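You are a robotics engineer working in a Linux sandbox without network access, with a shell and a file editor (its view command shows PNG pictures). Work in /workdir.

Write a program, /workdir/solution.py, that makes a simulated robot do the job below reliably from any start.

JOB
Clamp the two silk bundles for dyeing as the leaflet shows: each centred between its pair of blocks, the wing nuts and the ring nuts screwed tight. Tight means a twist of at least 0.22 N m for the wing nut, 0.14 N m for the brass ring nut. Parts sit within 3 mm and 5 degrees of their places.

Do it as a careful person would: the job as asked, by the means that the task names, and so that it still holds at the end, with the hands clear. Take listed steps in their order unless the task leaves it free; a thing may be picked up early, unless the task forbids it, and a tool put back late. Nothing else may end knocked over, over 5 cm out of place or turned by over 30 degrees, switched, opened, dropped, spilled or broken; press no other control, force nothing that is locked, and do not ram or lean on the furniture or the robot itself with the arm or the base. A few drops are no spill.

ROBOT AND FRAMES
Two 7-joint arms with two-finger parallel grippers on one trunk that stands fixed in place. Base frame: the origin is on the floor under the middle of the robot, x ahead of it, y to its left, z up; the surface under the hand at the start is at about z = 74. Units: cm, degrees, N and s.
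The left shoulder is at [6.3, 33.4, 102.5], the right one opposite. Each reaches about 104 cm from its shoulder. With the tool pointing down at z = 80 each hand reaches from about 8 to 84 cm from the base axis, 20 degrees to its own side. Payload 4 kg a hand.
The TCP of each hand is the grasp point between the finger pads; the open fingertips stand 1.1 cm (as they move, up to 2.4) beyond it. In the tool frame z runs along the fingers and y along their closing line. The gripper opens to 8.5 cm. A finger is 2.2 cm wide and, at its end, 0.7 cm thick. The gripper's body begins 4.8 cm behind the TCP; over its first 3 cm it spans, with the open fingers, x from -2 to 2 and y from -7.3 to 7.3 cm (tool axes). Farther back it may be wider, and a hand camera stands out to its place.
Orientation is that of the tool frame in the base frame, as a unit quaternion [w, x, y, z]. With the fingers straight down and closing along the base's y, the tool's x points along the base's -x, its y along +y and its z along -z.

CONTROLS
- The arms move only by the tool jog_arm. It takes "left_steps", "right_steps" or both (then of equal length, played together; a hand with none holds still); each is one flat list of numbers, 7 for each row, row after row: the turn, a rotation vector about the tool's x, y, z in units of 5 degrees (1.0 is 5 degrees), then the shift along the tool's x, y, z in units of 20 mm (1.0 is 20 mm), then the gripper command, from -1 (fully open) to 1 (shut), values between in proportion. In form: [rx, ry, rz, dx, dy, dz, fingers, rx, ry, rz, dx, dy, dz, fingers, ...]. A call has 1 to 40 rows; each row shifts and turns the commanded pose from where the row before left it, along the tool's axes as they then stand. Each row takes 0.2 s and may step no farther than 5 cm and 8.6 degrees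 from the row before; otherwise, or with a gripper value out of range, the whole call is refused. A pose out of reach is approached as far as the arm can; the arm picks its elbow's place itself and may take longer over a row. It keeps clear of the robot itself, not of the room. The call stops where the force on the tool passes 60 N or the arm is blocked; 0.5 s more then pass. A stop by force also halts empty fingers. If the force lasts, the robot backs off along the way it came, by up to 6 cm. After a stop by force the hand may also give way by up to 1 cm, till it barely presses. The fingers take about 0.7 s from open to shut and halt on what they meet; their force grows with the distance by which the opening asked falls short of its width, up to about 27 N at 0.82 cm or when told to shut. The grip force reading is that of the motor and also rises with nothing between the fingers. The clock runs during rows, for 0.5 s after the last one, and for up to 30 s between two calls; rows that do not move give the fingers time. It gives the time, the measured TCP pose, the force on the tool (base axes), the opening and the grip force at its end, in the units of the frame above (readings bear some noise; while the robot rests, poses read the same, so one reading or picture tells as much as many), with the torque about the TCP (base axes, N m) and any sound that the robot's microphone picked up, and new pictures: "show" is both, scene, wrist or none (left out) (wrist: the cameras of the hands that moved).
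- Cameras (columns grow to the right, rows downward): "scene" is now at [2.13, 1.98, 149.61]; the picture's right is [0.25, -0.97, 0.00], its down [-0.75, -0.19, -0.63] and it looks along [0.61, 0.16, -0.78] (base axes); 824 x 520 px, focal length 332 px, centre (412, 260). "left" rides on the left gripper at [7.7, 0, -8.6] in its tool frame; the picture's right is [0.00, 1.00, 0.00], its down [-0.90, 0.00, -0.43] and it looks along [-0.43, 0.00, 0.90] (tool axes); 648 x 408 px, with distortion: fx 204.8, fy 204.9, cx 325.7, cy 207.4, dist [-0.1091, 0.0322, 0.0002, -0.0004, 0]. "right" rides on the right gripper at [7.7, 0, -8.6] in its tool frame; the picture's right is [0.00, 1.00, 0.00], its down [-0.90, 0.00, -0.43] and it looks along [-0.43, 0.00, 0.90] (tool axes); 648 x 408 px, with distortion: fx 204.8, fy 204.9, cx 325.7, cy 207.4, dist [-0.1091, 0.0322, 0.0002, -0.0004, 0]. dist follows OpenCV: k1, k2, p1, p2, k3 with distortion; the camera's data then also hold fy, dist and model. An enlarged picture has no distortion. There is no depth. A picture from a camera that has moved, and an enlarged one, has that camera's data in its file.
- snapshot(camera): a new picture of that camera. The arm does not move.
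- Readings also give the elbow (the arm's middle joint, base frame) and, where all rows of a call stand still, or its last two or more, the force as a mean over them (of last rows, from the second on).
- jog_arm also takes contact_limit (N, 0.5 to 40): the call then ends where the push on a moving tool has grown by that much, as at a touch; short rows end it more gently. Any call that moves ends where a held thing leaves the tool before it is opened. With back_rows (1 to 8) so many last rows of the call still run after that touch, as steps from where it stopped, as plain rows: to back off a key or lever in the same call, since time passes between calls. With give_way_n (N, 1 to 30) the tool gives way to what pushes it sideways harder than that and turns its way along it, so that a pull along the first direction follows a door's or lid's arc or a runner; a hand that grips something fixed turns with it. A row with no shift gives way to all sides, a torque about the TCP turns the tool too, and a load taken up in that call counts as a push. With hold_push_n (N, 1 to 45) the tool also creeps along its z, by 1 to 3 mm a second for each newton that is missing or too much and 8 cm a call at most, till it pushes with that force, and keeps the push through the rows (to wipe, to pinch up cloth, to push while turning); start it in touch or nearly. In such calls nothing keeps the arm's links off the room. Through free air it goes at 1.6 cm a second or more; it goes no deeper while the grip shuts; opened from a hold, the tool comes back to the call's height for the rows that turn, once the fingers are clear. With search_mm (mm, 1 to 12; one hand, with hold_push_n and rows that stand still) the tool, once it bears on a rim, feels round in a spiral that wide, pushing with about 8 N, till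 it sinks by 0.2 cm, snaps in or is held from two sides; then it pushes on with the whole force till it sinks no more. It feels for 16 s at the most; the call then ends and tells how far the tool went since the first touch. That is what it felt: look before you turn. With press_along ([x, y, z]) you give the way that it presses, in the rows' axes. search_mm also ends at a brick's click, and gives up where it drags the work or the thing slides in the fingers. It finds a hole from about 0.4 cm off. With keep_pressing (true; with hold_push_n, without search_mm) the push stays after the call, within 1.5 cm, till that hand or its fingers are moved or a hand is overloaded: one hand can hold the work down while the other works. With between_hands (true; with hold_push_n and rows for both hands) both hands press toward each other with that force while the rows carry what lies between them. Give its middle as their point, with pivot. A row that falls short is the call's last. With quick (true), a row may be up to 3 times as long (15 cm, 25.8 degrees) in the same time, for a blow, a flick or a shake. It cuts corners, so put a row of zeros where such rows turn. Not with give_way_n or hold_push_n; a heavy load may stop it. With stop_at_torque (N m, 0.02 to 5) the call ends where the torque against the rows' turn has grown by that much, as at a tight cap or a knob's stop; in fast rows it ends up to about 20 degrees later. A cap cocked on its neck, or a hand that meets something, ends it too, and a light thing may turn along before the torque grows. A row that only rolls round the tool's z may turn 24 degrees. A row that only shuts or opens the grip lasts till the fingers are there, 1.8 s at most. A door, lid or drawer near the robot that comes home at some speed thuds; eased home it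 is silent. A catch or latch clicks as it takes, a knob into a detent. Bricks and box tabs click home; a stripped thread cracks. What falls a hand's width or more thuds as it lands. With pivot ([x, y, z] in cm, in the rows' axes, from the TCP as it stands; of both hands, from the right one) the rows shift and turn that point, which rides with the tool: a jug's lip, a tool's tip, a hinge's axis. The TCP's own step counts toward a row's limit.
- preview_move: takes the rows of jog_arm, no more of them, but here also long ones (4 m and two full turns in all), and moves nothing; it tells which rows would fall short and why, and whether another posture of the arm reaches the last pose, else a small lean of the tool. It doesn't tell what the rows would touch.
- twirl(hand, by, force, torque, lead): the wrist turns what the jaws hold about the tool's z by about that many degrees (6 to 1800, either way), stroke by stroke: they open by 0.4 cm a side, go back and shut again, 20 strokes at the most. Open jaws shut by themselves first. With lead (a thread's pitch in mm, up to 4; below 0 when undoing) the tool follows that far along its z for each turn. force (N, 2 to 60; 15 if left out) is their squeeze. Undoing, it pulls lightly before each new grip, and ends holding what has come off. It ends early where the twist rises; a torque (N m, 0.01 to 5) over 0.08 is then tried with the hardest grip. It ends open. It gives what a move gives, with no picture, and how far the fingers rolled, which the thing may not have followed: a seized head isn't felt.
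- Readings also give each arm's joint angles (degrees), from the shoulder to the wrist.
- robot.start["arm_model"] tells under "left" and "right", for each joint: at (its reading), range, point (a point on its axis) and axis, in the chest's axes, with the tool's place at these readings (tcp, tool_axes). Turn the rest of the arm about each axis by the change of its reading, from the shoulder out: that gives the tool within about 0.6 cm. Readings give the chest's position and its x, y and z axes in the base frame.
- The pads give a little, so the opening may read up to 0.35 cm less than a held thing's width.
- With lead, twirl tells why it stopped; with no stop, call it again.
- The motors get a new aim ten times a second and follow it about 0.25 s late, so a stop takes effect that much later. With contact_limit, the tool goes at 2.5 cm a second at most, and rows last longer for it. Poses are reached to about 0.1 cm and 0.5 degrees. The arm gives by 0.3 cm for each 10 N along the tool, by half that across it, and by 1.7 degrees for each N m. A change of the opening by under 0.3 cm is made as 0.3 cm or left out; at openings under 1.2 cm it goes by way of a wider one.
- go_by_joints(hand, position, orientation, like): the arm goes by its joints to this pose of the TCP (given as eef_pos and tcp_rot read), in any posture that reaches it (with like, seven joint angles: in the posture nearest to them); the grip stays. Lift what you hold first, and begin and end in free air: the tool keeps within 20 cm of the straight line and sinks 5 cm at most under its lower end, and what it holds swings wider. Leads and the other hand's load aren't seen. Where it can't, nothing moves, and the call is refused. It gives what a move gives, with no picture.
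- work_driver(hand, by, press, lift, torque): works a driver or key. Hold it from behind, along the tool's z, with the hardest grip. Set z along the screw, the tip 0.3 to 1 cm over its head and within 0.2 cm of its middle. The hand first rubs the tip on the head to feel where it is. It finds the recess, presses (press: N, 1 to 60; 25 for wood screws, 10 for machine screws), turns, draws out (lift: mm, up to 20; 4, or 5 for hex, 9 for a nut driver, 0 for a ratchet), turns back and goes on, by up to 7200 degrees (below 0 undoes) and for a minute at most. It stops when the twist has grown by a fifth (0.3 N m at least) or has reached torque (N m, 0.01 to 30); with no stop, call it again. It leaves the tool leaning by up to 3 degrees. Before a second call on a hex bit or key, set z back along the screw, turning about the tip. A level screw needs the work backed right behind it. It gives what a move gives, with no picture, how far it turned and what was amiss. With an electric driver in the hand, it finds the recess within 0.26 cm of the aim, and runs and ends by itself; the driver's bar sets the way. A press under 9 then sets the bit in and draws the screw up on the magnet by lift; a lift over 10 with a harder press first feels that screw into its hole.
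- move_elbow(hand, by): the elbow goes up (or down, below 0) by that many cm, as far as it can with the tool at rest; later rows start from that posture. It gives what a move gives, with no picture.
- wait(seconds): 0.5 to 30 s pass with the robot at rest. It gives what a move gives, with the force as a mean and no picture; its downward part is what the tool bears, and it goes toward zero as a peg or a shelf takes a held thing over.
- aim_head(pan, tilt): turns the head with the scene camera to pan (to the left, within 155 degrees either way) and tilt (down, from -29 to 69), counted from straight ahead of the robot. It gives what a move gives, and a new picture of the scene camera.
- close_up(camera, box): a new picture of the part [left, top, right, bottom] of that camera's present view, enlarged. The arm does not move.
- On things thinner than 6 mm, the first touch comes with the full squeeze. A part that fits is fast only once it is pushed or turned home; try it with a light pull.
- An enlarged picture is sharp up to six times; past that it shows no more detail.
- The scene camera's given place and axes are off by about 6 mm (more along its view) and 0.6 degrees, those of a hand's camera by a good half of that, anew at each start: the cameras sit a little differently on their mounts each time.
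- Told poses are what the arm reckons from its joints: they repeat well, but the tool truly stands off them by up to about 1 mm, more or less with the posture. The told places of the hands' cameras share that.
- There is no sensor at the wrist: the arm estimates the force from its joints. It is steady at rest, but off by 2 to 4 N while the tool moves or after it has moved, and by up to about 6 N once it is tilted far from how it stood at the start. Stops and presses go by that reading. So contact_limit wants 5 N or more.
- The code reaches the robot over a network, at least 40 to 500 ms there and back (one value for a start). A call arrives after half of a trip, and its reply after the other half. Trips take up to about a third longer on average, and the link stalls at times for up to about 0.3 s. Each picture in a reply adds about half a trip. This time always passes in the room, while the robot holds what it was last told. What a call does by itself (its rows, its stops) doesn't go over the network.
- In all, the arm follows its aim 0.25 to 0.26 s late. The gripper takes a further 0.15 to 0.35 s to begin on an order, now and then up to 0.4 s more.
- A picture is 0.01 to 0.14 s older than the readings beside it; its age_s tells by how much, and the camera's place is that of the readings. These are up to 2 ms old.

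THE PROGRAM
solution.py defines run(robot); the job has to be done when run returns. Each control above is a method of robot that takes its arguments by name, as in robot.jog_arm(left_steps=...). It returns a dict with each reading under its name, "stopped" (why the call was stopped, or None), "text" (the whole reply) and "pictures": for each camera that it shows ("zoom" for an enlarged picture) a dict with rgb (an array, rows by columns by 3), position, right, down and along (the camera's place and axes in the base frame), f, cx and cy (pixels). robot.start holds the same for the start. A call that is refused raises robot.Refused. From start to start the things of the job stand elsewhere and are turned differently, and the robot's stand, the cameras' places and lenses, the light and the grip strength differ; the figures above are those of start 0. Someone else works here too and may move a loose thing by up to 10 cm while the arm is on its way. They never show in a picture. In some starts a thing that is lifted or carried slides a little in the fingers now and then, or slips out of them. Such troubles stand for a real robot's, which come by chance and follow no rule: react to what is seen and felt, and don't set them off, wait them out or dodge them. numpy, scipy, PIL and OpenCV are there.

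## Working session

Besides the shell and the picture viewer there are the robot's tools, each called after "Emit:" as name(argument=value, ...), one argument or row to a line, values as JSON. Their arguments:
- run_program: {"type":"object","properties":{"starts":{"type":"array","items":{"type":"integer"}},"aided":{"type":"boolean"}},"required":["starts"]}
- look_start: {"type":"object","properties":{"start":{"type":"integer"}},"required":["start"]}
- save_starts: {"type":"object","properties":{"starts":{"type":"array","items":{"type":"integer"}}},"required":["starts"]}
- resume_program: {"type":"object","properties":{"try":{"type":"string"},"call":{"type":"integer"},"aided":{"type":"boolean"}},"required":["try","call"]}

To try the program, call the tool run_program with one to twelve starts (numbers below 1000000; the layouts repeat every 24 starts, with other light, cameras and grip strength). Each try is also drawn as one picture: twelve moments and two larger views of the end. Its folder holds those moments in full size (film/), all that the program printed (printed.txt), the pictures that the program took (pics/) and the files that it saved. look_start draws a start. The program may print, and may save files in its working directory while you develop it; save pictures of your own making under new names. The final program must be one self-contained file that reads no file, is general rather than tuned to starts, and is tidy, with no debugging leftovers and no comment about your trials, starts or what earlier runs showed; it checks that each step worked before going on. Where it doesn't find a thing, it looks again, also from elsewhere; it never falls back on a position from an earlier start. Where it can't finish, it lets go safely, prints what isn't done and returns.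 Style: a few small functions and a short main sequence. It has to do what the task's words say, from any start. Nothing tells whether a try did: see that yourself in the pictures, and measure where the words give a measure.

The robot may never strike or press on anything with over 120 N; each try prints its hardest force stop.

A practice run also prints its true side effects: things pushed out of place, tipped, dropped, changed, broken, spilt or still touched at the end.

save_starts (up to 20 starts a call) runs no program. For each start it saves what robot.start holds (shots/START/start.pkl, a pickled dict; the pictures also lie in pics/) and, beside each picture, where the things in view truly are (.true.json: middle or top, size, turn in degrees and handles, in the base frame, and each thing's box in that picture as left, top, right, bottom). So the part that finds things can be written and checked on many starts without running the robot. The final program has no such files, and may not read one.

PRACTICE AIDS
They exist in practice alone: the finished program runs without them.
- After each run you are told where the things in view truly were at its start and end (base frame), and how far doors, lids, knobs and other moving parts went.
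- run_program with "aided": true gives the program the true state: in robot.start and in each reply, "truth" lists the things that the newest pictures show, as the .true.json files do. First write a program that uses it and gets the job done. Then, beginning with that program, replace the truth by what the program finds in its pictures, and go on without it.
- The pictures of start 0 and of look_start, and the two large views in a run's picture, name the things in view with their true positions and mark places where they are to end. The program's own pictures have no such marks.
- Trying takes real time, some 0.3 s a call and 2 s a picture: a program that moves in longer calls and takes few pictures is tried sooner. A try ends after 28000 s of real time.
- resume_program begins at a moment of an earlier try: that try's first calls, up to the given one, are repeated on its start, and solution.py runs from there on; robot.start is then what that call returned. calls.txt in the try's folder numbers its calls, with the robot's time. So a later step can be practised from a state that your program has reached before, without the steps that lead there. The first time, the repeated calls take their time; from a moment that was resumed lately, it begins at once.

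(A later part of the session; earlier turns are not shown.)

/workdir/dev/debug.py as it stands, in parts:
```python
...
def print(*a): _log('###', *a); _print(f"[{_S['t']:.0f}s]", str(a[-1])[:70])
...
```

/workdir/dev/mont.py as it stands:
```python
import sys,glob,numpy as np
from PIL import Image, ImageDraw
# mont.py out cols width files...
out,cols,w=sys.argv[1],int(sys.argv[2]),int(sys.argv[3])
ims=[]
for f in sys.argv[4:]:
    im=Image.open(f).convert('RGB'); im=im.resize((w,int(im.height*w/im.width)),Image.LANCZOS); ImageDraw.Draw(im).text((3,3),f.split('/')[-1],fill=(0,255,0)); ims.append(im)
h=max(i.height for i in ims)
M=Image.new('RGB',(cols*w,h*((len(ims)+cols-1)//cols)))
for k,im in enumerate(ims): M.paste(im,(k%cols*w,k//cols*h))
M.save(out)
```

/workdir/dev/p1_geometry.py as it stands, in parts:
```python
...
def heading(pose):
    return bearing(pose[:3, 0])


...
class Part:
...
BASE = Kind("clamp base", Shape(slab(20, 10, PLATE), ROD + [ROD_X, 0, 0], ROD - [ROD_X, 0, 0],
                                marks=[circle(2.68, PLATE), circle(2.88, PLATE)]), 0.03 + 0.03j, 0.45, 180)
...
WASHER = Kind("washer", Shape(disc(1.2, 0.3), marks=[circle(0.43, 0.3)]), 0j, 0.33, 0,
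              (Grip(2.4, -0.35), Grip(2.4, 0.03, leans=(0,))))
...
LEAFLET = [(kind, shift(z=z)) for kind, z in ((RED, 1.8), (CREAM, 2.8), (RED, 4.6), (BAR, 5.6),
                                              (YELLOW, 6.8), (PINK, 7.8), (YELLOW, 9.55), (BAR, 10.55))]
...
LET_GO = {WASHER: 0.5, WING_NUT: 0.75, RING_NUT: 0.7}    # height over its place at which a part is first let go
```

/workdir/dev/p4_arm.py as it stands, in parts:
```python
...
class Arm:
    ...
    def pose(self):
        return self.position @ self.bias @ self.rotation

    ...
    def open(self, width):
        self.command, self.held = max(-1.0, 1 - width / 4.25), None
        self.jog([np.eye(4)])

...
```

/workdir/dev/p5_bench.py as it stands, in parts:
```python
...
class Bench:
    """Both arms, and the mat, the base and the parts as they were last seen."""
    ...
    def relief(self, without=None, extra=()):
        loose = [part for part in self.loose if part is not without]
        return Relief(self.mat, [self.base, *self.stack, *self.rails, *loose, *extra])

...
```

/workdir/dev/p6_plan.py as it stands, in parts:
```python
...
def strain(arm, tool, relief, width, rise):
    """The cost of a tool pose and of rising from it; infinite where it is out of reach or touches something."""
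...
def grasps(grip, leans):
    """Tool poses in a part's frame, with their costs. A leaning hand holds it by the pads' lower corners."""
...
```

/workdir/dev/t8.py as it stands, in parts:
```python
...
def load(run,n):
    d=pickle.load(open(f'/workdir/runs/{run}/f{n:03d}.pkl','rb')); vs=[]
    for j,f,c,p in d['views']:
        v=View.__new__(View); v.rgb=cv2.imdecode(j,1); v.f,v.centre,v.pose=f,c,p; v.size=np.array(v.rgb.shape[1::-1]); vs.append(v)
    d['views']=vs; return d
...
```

```bash
cd /workdir/runs/015_start100; grep -v "measure -> base" log.txt | cut -c1-150 | sed 's/  */ /g' | head -170
```

```text
[17s c4] fit1 pads s=0.51 at [ 39.8 46.03 100.38] y-0.3 t164.7 d 0.12 0.25 -0.34 r 0.0 -0.2 0.3
[18s c6] fit2 pads s=0.53 at [ 40.54 -36.22 100.41] y0.0 t165.0 d 0.07 -0.42 -0.47 r -0.0 0.2 -0.0
[28s c11] fit3 base s=0.65 at [64.42 6.76 74.73] y90.1 t0.3 d -1.21 1.41 0.19 r 0.1 0.3 0.5
[28s c12] fit4 base s=0.66 at [64.4 6.77 74.73] y90.1 t0.3 d -0.02 0.01 0.00 r 0.1 0.3 -0.0
[35s c17] search -> [('red bl', 69.7, -19.2, 74.7, 0), ('red bl', 77.5, -10.8, 74.7, 0), ('clamp ', 68.0, 29.4, 74.7, 90), ('clamp ', 77.5, 29.4, 74.7
[35s c17] plan STATE n=0
[35s c17] take red block right at [ 77.5 -10.8 74.73] grasp [-0.02 -0.01 2.45] lean 10 roll -3>11 real 48
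[56s c21] fit5 red s=0.77 at [ 77.61 -11.04 74.91] y-0.0 t0.7 d 0.11 -0.24 0.18 r -0.1 0.7 0.0
[56s c21] measure -> in base -17.83 -13.19 0.27 r 0.2 0.5 -90.1
[69s c32] take -> True w 5.12
[73s c35] fit6 red s=0.46 at [64.35 6.82 92.95] y30.3 t0.7 d 0.08 -0.01 0.00 r -0.0 0.0 -0.1
[73s c35] fit7 red s=0.60 at [64.31 6.79 92.85] y30.8 t1.1 d 0.04 -0.01 -0.10 r 0.2 0.6 0.3
[73s c35] fit8 red s=0.60 at [64.31 6.79 92.85] y31.9 t1.1 d 0.04 -0.00 -0.10 r 0.3 0.6 1.5
[73s c36] fit9 base s=0.67 at [64.57 6.47 74.84] y89.8 t0.3 d 0.17 -0.31 0.11 r 0.3 -0.0 -0.2
[81s c39] fit10 red s=0.59 at [64.67 6.48 78.59] y30.0 t0.5 d -0.00 0.00 0.00 r -0.0 -0.0 0.3
[81s c39] fit11 red s=0.59 at [64.66 6.47 78.58] y30.0 t0.2 d -0.01 0.00 -0.02 r 0.0 0.3 0.2
[81s c39] fit12 red s=0.58 at [64.66 6.47 78.58] y30.9 t0.2 d -0.01 0.00 -0.02 r -0.0 0.3 1.2
[81s c40] fit13 base s=0.65 at [64.57 6.43 74.9 ] y89.9 t0.2 d 0.00 -0.03 0.06 r 0.1 -0.2 0.0
[91s c50] fit14 base s=0.65 at [64.58 6.43 74.94] y89.9 t0.2 d 0.01 0.00 0.04 r 0.1 -0.1 0.0
[91s c51] fit15 red s=0.64 at [64.56 6.4 76.74] y29.9 t0.2 d -0.02 -0.03 0.00 r 0.0 0.0 -0.0
[91s c51] measure -> in base -0.03 0.02 1.80 r -0.0 0.0 -60.0
[91s c51] plan STATE n=1
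[91s c51] take cream bundle left at [57.39 24.34 74.73] grasp [-2.5 0. 2.6] lean 0 roll -74>-63 real 94
[107s c57] fit16 bundle s=0.67 at [57.43 24.2 74.84] y93.1 t0.1 d 0.04 -0.14 0.11 r -0.0 -0.1 0.1
[107s c57] measure -> in base 17.76 7.18 -0.12 r 0.0 0.2 3.2
[116s c63] take -> True w 5.32
[120s c66] fit17 bundle s=0.36 at [64.58 6.35 92.92] y89.5 t0.6 d 0.05 0.00 0.00 r 0.0 0.0 -0.4
[120s c66] fit18 bundle s=0.45 at [64.56 6.42 93.02] y89.9 t3.6 d 0.03 0.00 -0.05 r -0.4 3.4 0.0
[120s c66] fit19 bundle s=0.45 at [64.55 6.42 93.02] y90.0 t3.7 d 0.03 0.00 -0.05 r -0.5 3.5 0.1
[120s c67] fit20 base s=0.63 at [64.48 6.72 74.82] y90.0 t0.0 d -0.10 0.29 -0.12 r 0.0 0.0 0.1
[128s c70] fit21 bundle s=0.38 at [64.64 6.69 79.67] y90.1 t0.3 d 0.00 0.01 0.00 r -0.0 0.0 0.2
[128s c70] fit22 bundle s=0.41 at [64.64 6.66 79.64] y90.1 t0.6 d 0.01 0.01 0.01 r -0.3 -0.7 0.2
[128s c70] fit23 bundle s=0.41 at [64.64 6.67 79.64] y90.1 t0.6 d 0.01 0.02 0.00 r -0.4 -0.7 0.2
[128s c71] fit24 base s=0.62 at [64.46 6.68 74.77] y90.0 t0.3 d -0.02 -0.05 -0.05 r -0.3 0.0 0.1
[139s c81] fit25 base s=0.42 at [64.47 6.68 74.64] y90.0 t0.2 d 0.01 -0.00 -0.14 r -0.2 -0.1 -0.0
[139s c82] fit26 bundle s=0.31 at [64.62 6.77 77.44] y89.7 t0.2 d 0.16 0.09 0.00 r -0.0 0.0 -0.3
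[139s c82] measure -> in base 0.09 -0.16 2.80 r 0.0 0.0 -0.3
[156s c98] fit27 base s=0.65 at [64.47 6.66 74.77] y90.0 t0.3 d -0.00 -0.01 0.13 r -0.3 0.0 0.0
[156s c99] fit28 bundle s=0.36 at [64.42 6.76 77.57] y89.8 t0.3 d -0.05 0.09 0.00 r 0.0 -0.0 -0.2
[156s c99] measure -> in base 0.09 0.05 2.80 r 0.0 -0.0 -0.2
[156s c99] plan STATE n=2
[156s c99] take red block right at [ 69.72 -19.15 74.73] grasp [-0.03 0. 2.45] lean 10 roll -14>11 real 155
[171s c105] fit29 red s=0.75 at [ 69.93 -19.69 74.95] y-0.0 t0.5 d 0.22 -0.54 0.22 r -0.2 0.5 -0.0
[171s c105] measure -> in base -26.36 -5.46 0.05 r 0.4 0.3 -90.0
[171s c105] take -> False w 6.59
[171s c105] plan STATE n=2
[171s c105] take red block right at [ 69.93 -19.69 74.95] grasp [-0.02 -0.01 2.45] lean 10 roll 3>11 real 163
[178s c109] fit30 red s=0.09 at [ 71.11 -21.35 75.74] y-0.1 t3.6 d 1.17 -1.66 0.80 r 2.5 -2.6 0.0
[178s c109] measure -> None
[178s c109] ### Trouble: the red block is not where it was
[188s c116] search -> [('red bl', 70.9, -21.9, 74.7, 0), ('clamp ', 68.0, 29.4, 74.7, 90), ('clamp ', 77.5, 29.4, 74.7, 90), ('yellow', 68.0, -10.8, 7
[188s c116] plan STATE n=2
[188s c116] take red block right at [ 70.91 -21.93 74.73] grasp [-0.02 -0.01 2.45] lean 10 roll 5>11 real 185
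[206s c120] fit31 red s=0.75 at [ 70.96 -22.09 74.92] y-0.0 t0.6 d 0.05 -0.17 0.19 r -0.3 0.5 0.0
[206s c120] measure -> in base -28.76 -6.48 0.01 r 0.4 0.4 -90.0
[214s c126] take -> True w 5.08
[219s c129] fit32 red s=0.32 at [64.46 6.71 93. ] y29.8 t0.5 d 0.06 0.01 0.00 r 0.0 0.0 -0.3
[219s c129] fit33 red s=0.62 at [64.43 6.68 92.79] y29.6 t1.2 d 0.03 0.00 -0.22 r 0.2 0.9 -0.5
[219s c129] fit34 red s=0.62 at [64.43 6.68 92.79] y28.2 t1.2 d 0.03 -0.00 -0.21 r 0.2 0.8 -1.9
[219s c130] fit35 base s=0.63 at [64.56 6.46 74.82] y89.9 t0.3 d 0.10 -0.20 0.05 r 0.3 -0.1 -0.2
[226s c133] fit36 red s=0.60 at [64.55 6.41 81.27] y29.3 t0.2 d -0.00 -0.01 0.00 r 0.0 0.0 -0.6
[226s c133] fit37 red s=0.62 at [64.55 6.41 81.26] y29.4 t0.6 d -0.00 -0.00 -0.01 r -0.7 0.2 -0.4
[226s c133] fit38 red s=0.62 at [64.55 6.41 81.26] y28.8 t0.6 d -0.00 -0.00 -0.01 r -0.7 0.2 -1.0
[226s c134] fit39 base s=0.64 at [64.58 6.46 74.86] y89.9 t0.2 d 0.01 -0.00 0.04 r 0.2 -0.1 -0.0
[232s c140] fit40 base s=0.61 at [64.58 6.47 74.92] y89.9 t0.2 d 0.00 0.01 0.06 r 0.2 -0.1 0.1
[232s c141] fit41 red s=0.66 at [64.53 6.36 79.52] y29.9 t0.2 d -0.05 -0.09 0.00 r 0.0 -0.0 0.0
[232s c141] measure -> in base -0.09 0.05 4.60 r 0.0 0.0 -60.0
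[232s c141] plan STATE n=3
[232s c141] take clamp bar left at [67.97 29.39 74.69] grasp [-0.99 -0. 2.41] lean 5 roll -88>-67 real 230
[248s c147] fit42 bar s=0.67 at [67.92 29.18 74.93] y90.0 t0.3 d -0.05 -0.21 0.25 r 0.3 -0.1 -0.3
[248s c147] measure -> in base 22.72 -3.32 -0.06 r -0.0 -0.1 0.1
[261s c158] take -> True w 5.0
[266s c161] fit43 bar s=0.57 at [59.54 6.39 92.92] y90.2 t0.1 d -0.01 0.00 0.00 r -0.0 -0.0 -0.1
[266s c161] fit44 bar s=0.58 at [59.54 6.38 92.87] y90.2 t0.3 d -0.01 -0.00 -0.05 r 0.3 -0.1 -0.1
[266s c161] fit45 bar s=0.59 at [59.55 6.38 92.87] y90.2 t0.8 d -0.01 -0.00 -0.05 r 0.8 -0.1 -0.1
[266s c162] fit46 base s=0.64 at [64.53 6.72 74.69] y89.7 t0.3 d -0.05 0.25 -0.23 r -0.2 0.2 -0.2
[283s c173] fit47 base s=0.60 at [64.48 6.75 74.84] y90.0 t0.2 d -0.05 0.03 0.15 r -0.2 -0.0 0.3
[283s c174] fit48 bar s=0.61 at [64.55 6.8 80.44] y90.0 t0.2 d 0.08 0.03 0.00 r 0.0 -0.0 -0.1
[283s c174] measure -> in base 0.03 -0.08 5.60 r 0.0 0.0 -0.1
[283s c174] plan STATE n=4
[283s c174] take yellow block right at [ 77.54 -20.85 74.73] grasp [-0.02 0. 2.48] lean 5 roll -10>57 real 289
[300s c180] fit49 yellow s=0.76 at [ 77.6 -21.06 74.9 ] y-0.2 t0.2 d 0.06 -0.21 0.17 r 0.2 0.1 -0.2
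[300s c180] measure -> in base -27.82 -13.11 -0.01 r 0.3 -0.2 -90.2
[309s c186] take -> True w 4.61
[314s c189] fit50 yellow s=0.62 at [64.09 6.6 92.88] y90.0 t0.3 d -0.02 0.00 -0.00 r 0.0 0.0 -0.1
[314s c189] fit51 yellow s=0.63 at [64.08 6.61 92.88] y89.9 t0.6 d -0.02 -0.00 0.00 r 0.3 -0.5 -0.1
[314s c189] fit52 yellow s=0.63 at [64.08 6.61 92.88] y89.9 t0.6 d -0.02 -0.00 0.00 r 0.4 -0.5 -0.1
[314s c190] fit53 base s=0.52 at [64.61 6.48 74.81] y89.9 t0.3 d 0.13 -0.27 -0.02 r 0.3 0.0 -0.1
[320s c193] fit54 yellow s=0.59 at [64.61 6.52 83.56] y89.5 t0.7 d 0.00 0.00 0.00 r 0.0 0.0 0.0
[320s c193] fit55 yellow s=0.64 at [64.6 6.52 83.55] y89.4 t1.3 d 0.00 0.00 -0.02 r 0.7 -0.4 -0.1
[320s c193] fit56 yellow s=0.64 at [64.6 6.52 83.55] y89.3 t1.3 d 0.00 0.00 -0.02 r 0.8 -0.4 -0.2
[320s c194] fit57 base s=0.51 at [64.6 6.47 74.86] y89.9 t0.3 d -0.01 -0.01 0.04 r 0.3 -0.0 -0.1
[329s c203] fit58 base s=0.55 at [64.61 6.47 74.84] y89.9 t0.3 d 0.01 -0.01 -0.02 r 0.3 -0.0 -0.0
[329s c204] fit59 yellow s=0.72 at [64.56 6.44 81.64] y89.4 t0.3 d -0.04 0.00 0.00 r 0.0 -0.0 -0.5
[329s c204] measure -> in base 0.00 0.04 6.80 r -0.0 0.0 -0.5
[329s c204] plan STATE n=5
[329s c204] take pink bundle left at [57.38 35.6 74.73] grasp [0. 0. 2.6] lean 0 roll 85>-65 real 344
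[345s c210] fit60 bundle s=0.62 at [57.43 35.39 74.86] y88.1 t0.4 d 0.05 -0.21 0.13 r -0.4 0.0 0.3
[345s c210] measure -> in base 28.91 7.26 -0.10 r 0.0 0.7 -1.8
[354s c217] take -> True w 5.32
[361s c220] fit61 bundle s=0.30 at [64.74 6.36 92.85] y-90.3 t0.2 d 0.14 0.10 0.00 r -0.0 -0.0 -0.1
[361s c220] fit62 bundle s=0.50 at [64.65 6.46 92.44] y-90.4 t1.5 d 0.02 0.01 -0.41 r 0.1 -1.5 -0.2
[361s c220] fit63 bundle s=0.50 at [64.62 6.45 92.44] y-90.0 t1.4 d 0.02 -0.00 -0.41 r -0.3 -1.5 0.2
[361s c221] fit64 base s=0.59 at [64.45 6.75 74.75] y90.0 t0.2 d -0.16 0.28 -0.09 r -0.2 -0.0 0.2
[366s c224] fit65 bundle s=0.47 at [64.4 6.8 84.59] y-89.8 t0.4 d 0.00 -0.00 -0.00 r -0.0 0.0 0.1
[366s c224] fit66 bundle s=0.48 at [64.38 6.8 84.59] y-89.5 t0.8 d 0.01 -0.02 0.00 r -0.4 0.0 0.4
[366s c224] fit67 bundle s=0.48 at [64.37 6.8 84.59] y-89.4 t0.8 d 0.00 -0.02 0.00 r -0.5 0.0 0.5
[366s c225] fit68 base s=0.60 at [64.47 6.72 74.77] y89.9 t0.2 d 0.01 -0.03 0.02 r -0.2 0.0 -0.1
[375s c232] fit69 base s=0.62 at [64.45 6.73 74.83] y90.0 t0.2 d -0.01 0.00 0.06 r -0.2 0.0 0.0
[375s c233] fit70 bundle s=0.45 at [64.49 6.89 82.63] y-89.7 t0.2 d 0.03 0.14 0.00 r 0.0 -0.0 0.3
[375s c233] measure -> in base 0.14 -0.03 7.80 r -0.0 -0.0 -179.7
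[387s c245] fit71 base s=0.58 at [64.46 6.77 74.84] y89.9 t0.1 d 0.01 0.05 0.01 r -0.1 0.0 -0.0
[387s c246] fit72 bundle s=0.46 at [64.55 6.78 82.64] y-90.2 t0.1 d 0.08 -0.01 0.00 r -0.0 0.0 -0.2
[387s c246] measure -> in base -0.01 -0.08 7.80 r -0.0 -0.0 179.8
[387s c246] plan STATE n=6
[387s c246] take yellow block right at [ 68.01 -10.82 74.73] grasp [-0.07 0. 2.59] lean 14 roll -23>61 real 413
[401s c252] fit73 yellow s=0.72 at [ 68.05 -11.02 74.91] y-0.0 t0.2 d 0.03 -0.19 0.18 r 0.1 0.2 -0.1
[401s c252] measure -> in base -17.79 -3.61 0.02 r 0.3 -0.0 -90.0
[409s c257] take -> True w 4.61
[414s c260] fit74 yellow s=0.47 at [64.44 6.78 92.83] y89.8 t0.2 d 0.02 -0.01 0.00 r 0.0 0.0 -0.3
[414s c260] fit75 yellow s=0.64 at [64.44 6.74 92.67] y89.8 t2.7 d 0.02 -0.01 -0.18 r 0.2 2.6 -0.3
[414s c260] fit76 yellow s=0.64 at [64.43 6.78 92.77] y89.9 t0.5 d 0.00 -0.00 -0.06 r 0.0 -0.5 -0.2
[414s c261] fit77 base s=0.52 at [64.6 6.47 74.84] y89.9 t0.3 d 0.14 -0.31 -0.00 r 0.3 0.0 -0.1
[420s c264] fit78 yellow s=0.57 at [64.56 6.43 86.28] y89.9 t0.3 d -0.00 0.01 0.00 r 0.0 -0.0 0.0
[420s c264] fit79 yellow s=0.57 at [64.56 6.43 86.3 ] y89.9 t0.4 d 0.00 0.01 0.02 r 0.2 -0.0 0.0
[420s c264] fit80 yellow s=0.57 at [64.56 6.43 86.3 ] y89.9 t0.4 d 0.00 0.01 0.02 r 0.3 -0.0 -0.0
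[420s c265] fit81 base s=0.57 at [64.6 6.47 74.85] y89.9 t0.1 d -0.00 0.01 0.02 r 0.1 -0.0 0.0
[428s c273] fit82 base s=0.60 at [64.61 6.45 74.86] y89.9 t0.2 d 0.02 -0.02 0.01 r 0.2 -0.0 -0.0
[428s c274] fit83 yellow s=0.64 at [64.67 6.32 84.41] y89.9 t0.2 d 0.06 -0.10 0.00 r 0.0 0.0 -0.0
[428s c274] measure -> in base -0.10 -0.06 9.55 r -0.0 0.0 -0.0
[428s c274] plan STATE n=7
[428s c274] take clamp bar left at [77.5 29.38 74.66] grasp [-0. -0. 2.32] lean 0 roll -86>-65 real 455
[443s c280] fit84 bar s=0.66 at [77.39 29.19 74.93] y90.0 t0.3 d -0.11 -0.19 0.27 r 0.3 0.0 -0.3
[443s c280] measure -> in base 22.76 -12.74 -0.00 r 0.0 -0.1 0.1
[453s c288] take -> True w 5.0
[458s c291] fit85 bar s=0.57 at [59.61 6.38 92.88] y90.0 t0.1 d 0.01 0.00 0.00 r 0.0 0.0 0.1
[458s c291] fit86 bar s=0.58 at [59.61 6.39 92.93] y90.0 t0.6 d 0.01 0.00 0.05 r 0.4 0.1 0.2
[458s c291] fit87 bar s=0.58 at [59.61 6.39 92.93] y90.0 t0.9 d 0.01 -0.00 0.05 r 0.7 0.2 0.2
[458s c292] fit88 base s=0.55 at [64.39 6.79 74.93] y90.3 t0.1 d -0.22 0.34 0.07 r -0.1 0.1 0.4
[472s c303] fit89 base s=0.56 at [64.45 6.79 74.82] y90.1 t0.0 d 0.06 -0.00 -0.11 r 0.0 0.0 -0.2
[472s c304] fit90 bar s=0.59 at [64.43 6.76 85.37] y90.5 t0.0 d -0.03 -0.02 0.00 r 0.0 0.0 0.4
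[472s c304] measure -> in base -0.02 0.03 10.55 r 0.0 0.0 0.4
[472s c304] plan STATE n=8
[472s c304] take washer left at [77.49 10.8 75.53] grasp [-0.08 0. 2.17] lean 10 roll 19>33 real 499
[481s c308] fit91 washer s=0.53 at [77.5 10.7 75.84] y0.0 t0.8 d 0.01 -0.10 0.31 r 0.3 0.8 0.0
[481s c308] measure -> in base 3.90 -13.06 1.03 r 0.8 0.3 -90.1
[491s c317] take -> True w 2.39
[495s c320] fit92 washer s=0.48 at [62.91 -0.81 93.17] y-0.2 t0.4 d -0.00 0.01 0.04 r -0.0 -0.0 -0.2
[495s c320] fit93 washer s=0.53 at [62.88 -0.81 93.12] y-0.2 t1.7 d -0.03 -0.00 -0.02 r 1.7 0.8 -0.2
[495s c320] fit94 washer s=0.53 at [62.88 -0.81 93.12] y-1.1 t2.1 d -0.03 -0.01 -0.02 r 2.2 0.9 -1.1
[495s c321] fit95 base s=0.50 at [64.47 6.82 74.78] y90.1 t0.2 d 0.02 0.04 -0.04 r -0.1 -0.1 0.1
[506s c329] fit96 base s=0.57 at [64.42 6.78 74.85] y90.2 t0.2 d -0.04 -0.04 0.07 r -0.2 0.0 0.1
[506s c330] fit97 washer s=0.39 at [64.41 -0.78 86.6 ] y0.2 t0.2 d -0.04 -0.00 0.00 r -0.0 -0.0 0.0
[506s c330] measure -> in base -7.60 0.04 11.73 r -0.0 -0.0 -90.0
[506s c330] plan STATE n=9
[506s c330] take washer left at [77.5 2.76 75.53] grasp [-0.26 0. 2.24] lean 18 roll 27>-81 real 532
[513s c334] fit98 washer s=0.51 at [77.48 2.75 75.84] y0.0 t1.1 d -0.02 -0.00 0.31 r 0.1 1.1 -0.0
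[513s c334] measure -> in base -4.09 -13.04 0.98 r 1.1 0.6 -90.2
[523s c343] take -> True w 2.39
[528s c346] fit99 washer s=0.45 at [64.4 15.83 93.2 ] y-89.5 t0.1 d -0.03 -0.01 0.04 r 0.0 0.0 0.1
[528s c346] fit100 washer s=0.46 at [64.4 15.82 93.24] y-89.6 t1.3 d -0.03 0.00 0.08 r -0.9 -0.7 0.0
[528s c346] fit101 washer s=0.46 at [64.4 15.82 93.24] y-89.0 t1.6 d -0.03 0.01 0.08 r -1.3 -0.7 0.5
[528s c347] fit102 base s=0.53 at [64.45 6.76 74.75] y90.0 t0.4 d 0.02 -0.02 -0.10 r 0.4 0.0 -0.2
[539s c354] fit103 base s=0.53 at [64.45 6.74 74.75] y90.1 t0.1 d 0.00 -0.02 -0.00 r 0.1 0.0 0.0
[539s c355] fit104 washer s=0.31 at [64.48 14.36 86.49] y-89.9 t0.1 d 0.03 0.03 0.00 r 0.0 -0.0 -0.0
[539s c355] measure -> in base 7.63 -0.03 11.73 r -0.0 -0.0 180.0
[545s c357] ### The clamp is built and tight.
[545s c357] ### END real 568
```

```bash
cd /workdir; python3 - <<'EOF'
import pickle
r=pickle.load(open('runs/005_start2/ring0.pkl','rb')); print(r.keys()); 
for t in r['truth'][:4]: print(t)
EOF
cd runs/015_start100; python3 ../../dev/mont.py /tmp/m.png 3 600 f025.jpg f026.jpg f028.jpg f043.jpg f046.jpg f072.jpg f092.jpg f097.jpg f104.jpg
```

```text
dict_keys(['stopped', 'text', '5.94 times; it has an f, cx and cy of its own', 'truth', 'pictures', 'arm', 'side'])
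{'name': 'clamp base', 'centre': [59.5, -3.5, 82.7], 'size': [20.0, 10.0, 15.6], 'yaw': -90.0, 'tilt': 0, 'foot_top_z': [74.9, 90.5]}
{'name': 'red round block', 'centre': [72.5, -21.0, 75.4], 'size': [5.2, 5.2, 1.0], 'yaw': 90.0, 'tilt': 0, 'foot_top_z': [74.9, 75.9]}
{'name': 'red round block', 'centre': [63.0, -31.0, 75.4], 'size': [5.2, 5.2, 1.0], 'yaw': 90.0, 'tilt': 0, 'foot_top_z': [74.9, 75.9]}
{'name': 'cream silk bundle', 'centre': [52.5, 14.0, 75.8], 'size': [8.0, 5.7, 1.8], 'yaw': 93.0, 'tilt': 0, 'foot_top_z': [74.9, 76.7]}
```

View /tmp/m.png

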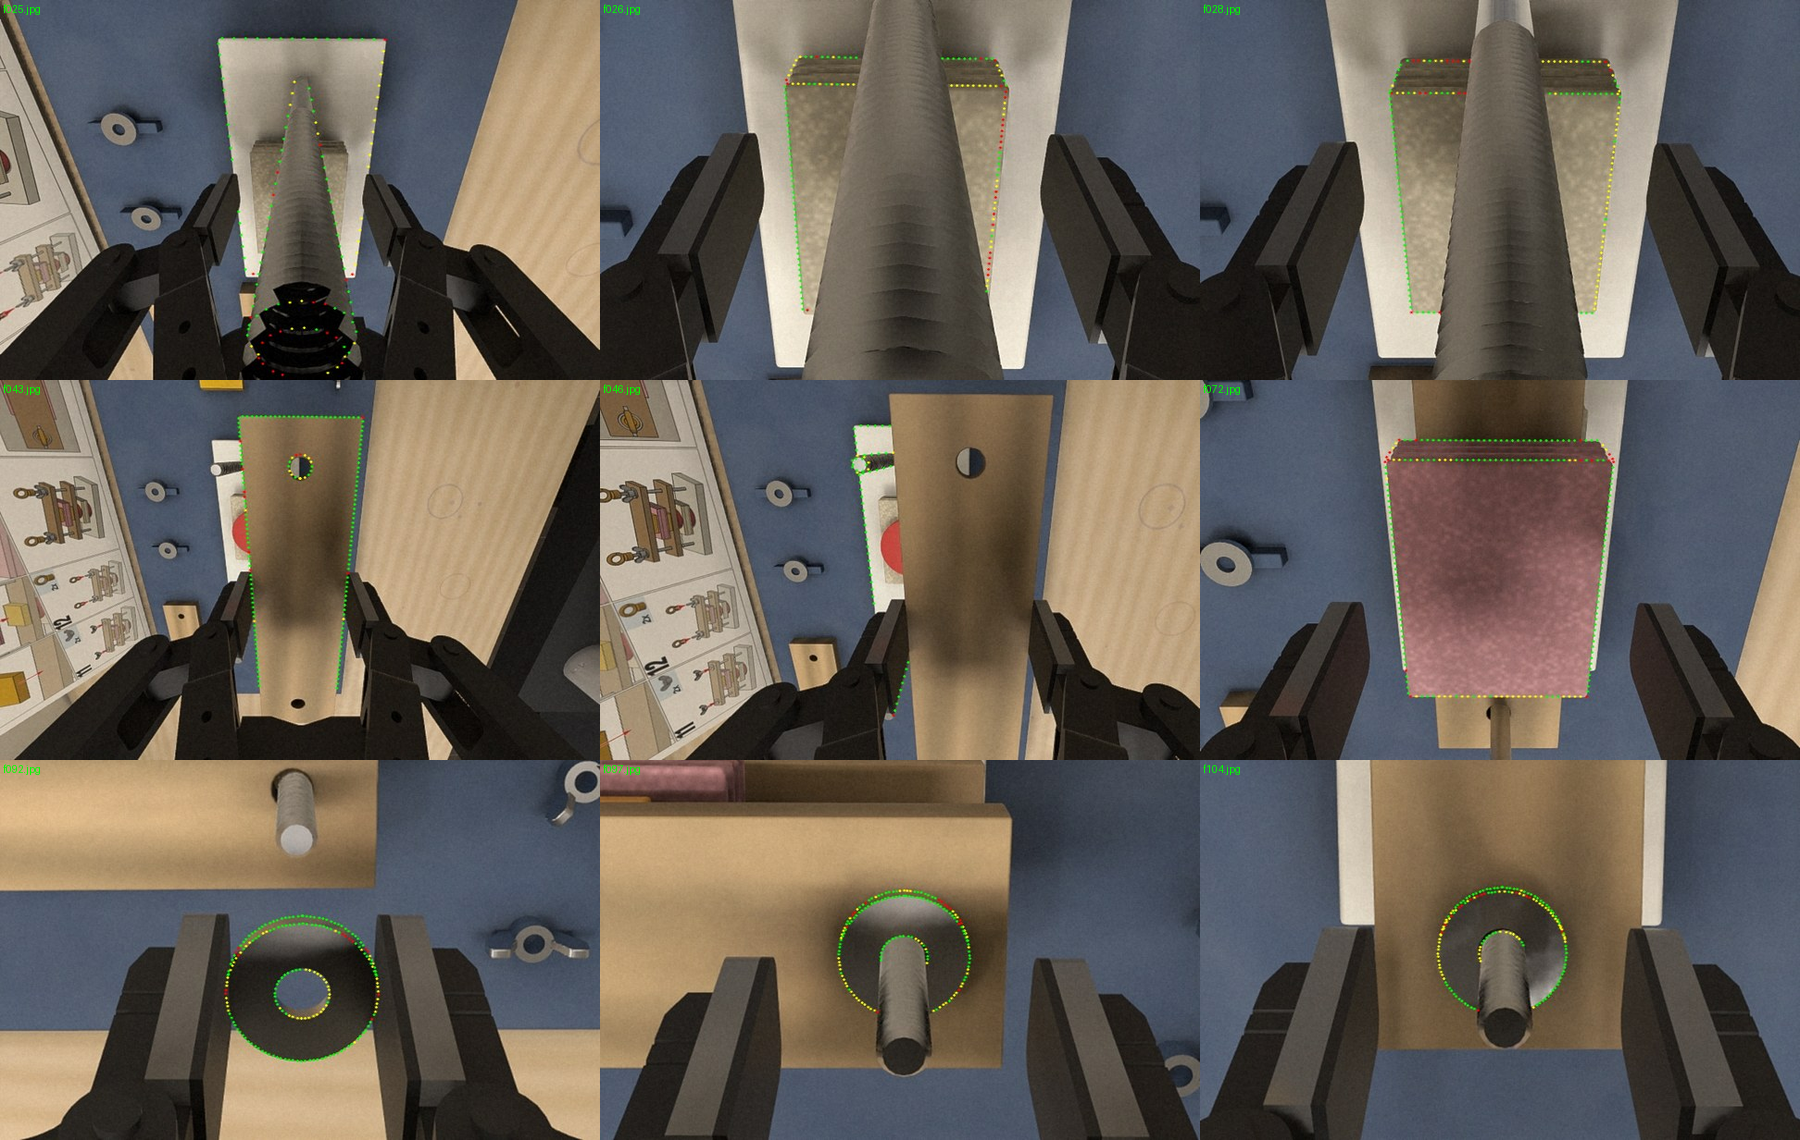

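```bash
cd /workdir; ls runs/015_start113 | grep state | tr '\n' ' '; cat > dev/t9.py <<'EOF'
import glob
exec(''.join(open(f).read() for f in sorted(glob.glob('/workdir/dev/p[1-9]_*.py'))))
import pickle,time,json,sys,types
np.set_printoptions(precision=2, suppress=True, linewidth=200)
_KINDS = {k.name: k for k in globals().values() if isinstance(k,Kind)}
def state(run,n):
    d=eval(open(f'/workdir/runs/{run}/state_{n}.txt').read()); b=Bench(types.SimpleNamespace(start=pickle.load(open('/workdir/shots/0/start.pkl','rb'))))
    up = lambda L: [Part(_KINDS[k], np.array(p)) for k, p in L]
    b.mat, b.base = np.array(d['mat']), Part(BASE, np.array(d['base'])); b.loose, b.rails, b.fitted = up(d['loose']), up(d['rails']), up(d['fitted']); return b
EOF
cat > /tmp/a.py <<'EOF'
exec(open('/workdir/dev/t9.py').read())
ns=sorted(int(f.split('_')[-1][:-4]) for f in glob.glob('/workdir/runs/015_start113/state_*'))
for n in ns[0],ns[-1]:
    b=state('015_start113',n); p=[p for p in b.loose if p.kind is WASHER and p.pose[1,3]<0][0]; print(p.pose[:3,3],b.mat[:3,3],b.base.pose[:3,3])
    tower = [Part(kind, b.base.pose @ place) for kind, place in LEAFLET if kind not in LET_GO]
    R=b.relief(p,tower)
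    for arm in b.arms:
        for g in WASHER.grips[:1]:
            for lean,(c,gr) in zip(g.leans+(40,),grasps(g,g.leans+(40,))):
                s=[(round(heading(sp)),round(strain(arm,p.pose@sp@gr,R,2.4,3.),1)) for sp in WASHER.spins]; s=[x for x in s if x[1]<99]
                if s: print(arm.side,lean,[(a,float(c)) for a,c in s])
EOF
python3 /tmp/a.py
```

```text
state_111.txt state_143.txt state_17.txt state_171.txt state_202.txt state_230.txt state_258.txt state_287.txt state_289.txt state_291.txt state_293.txt state_295.txt state_47.txt state_77.txt [77.34 -2.57 75.63] [65.54  1.5  74.83] [63.89 -0.54 74.83]
left 40 [(-90, 10.4)]
[77.34 -2.57 75.63] [65.54  1.5  74.83] [64.03 -0.24 74.88]
left 40 [(-90, 10.4)]
```

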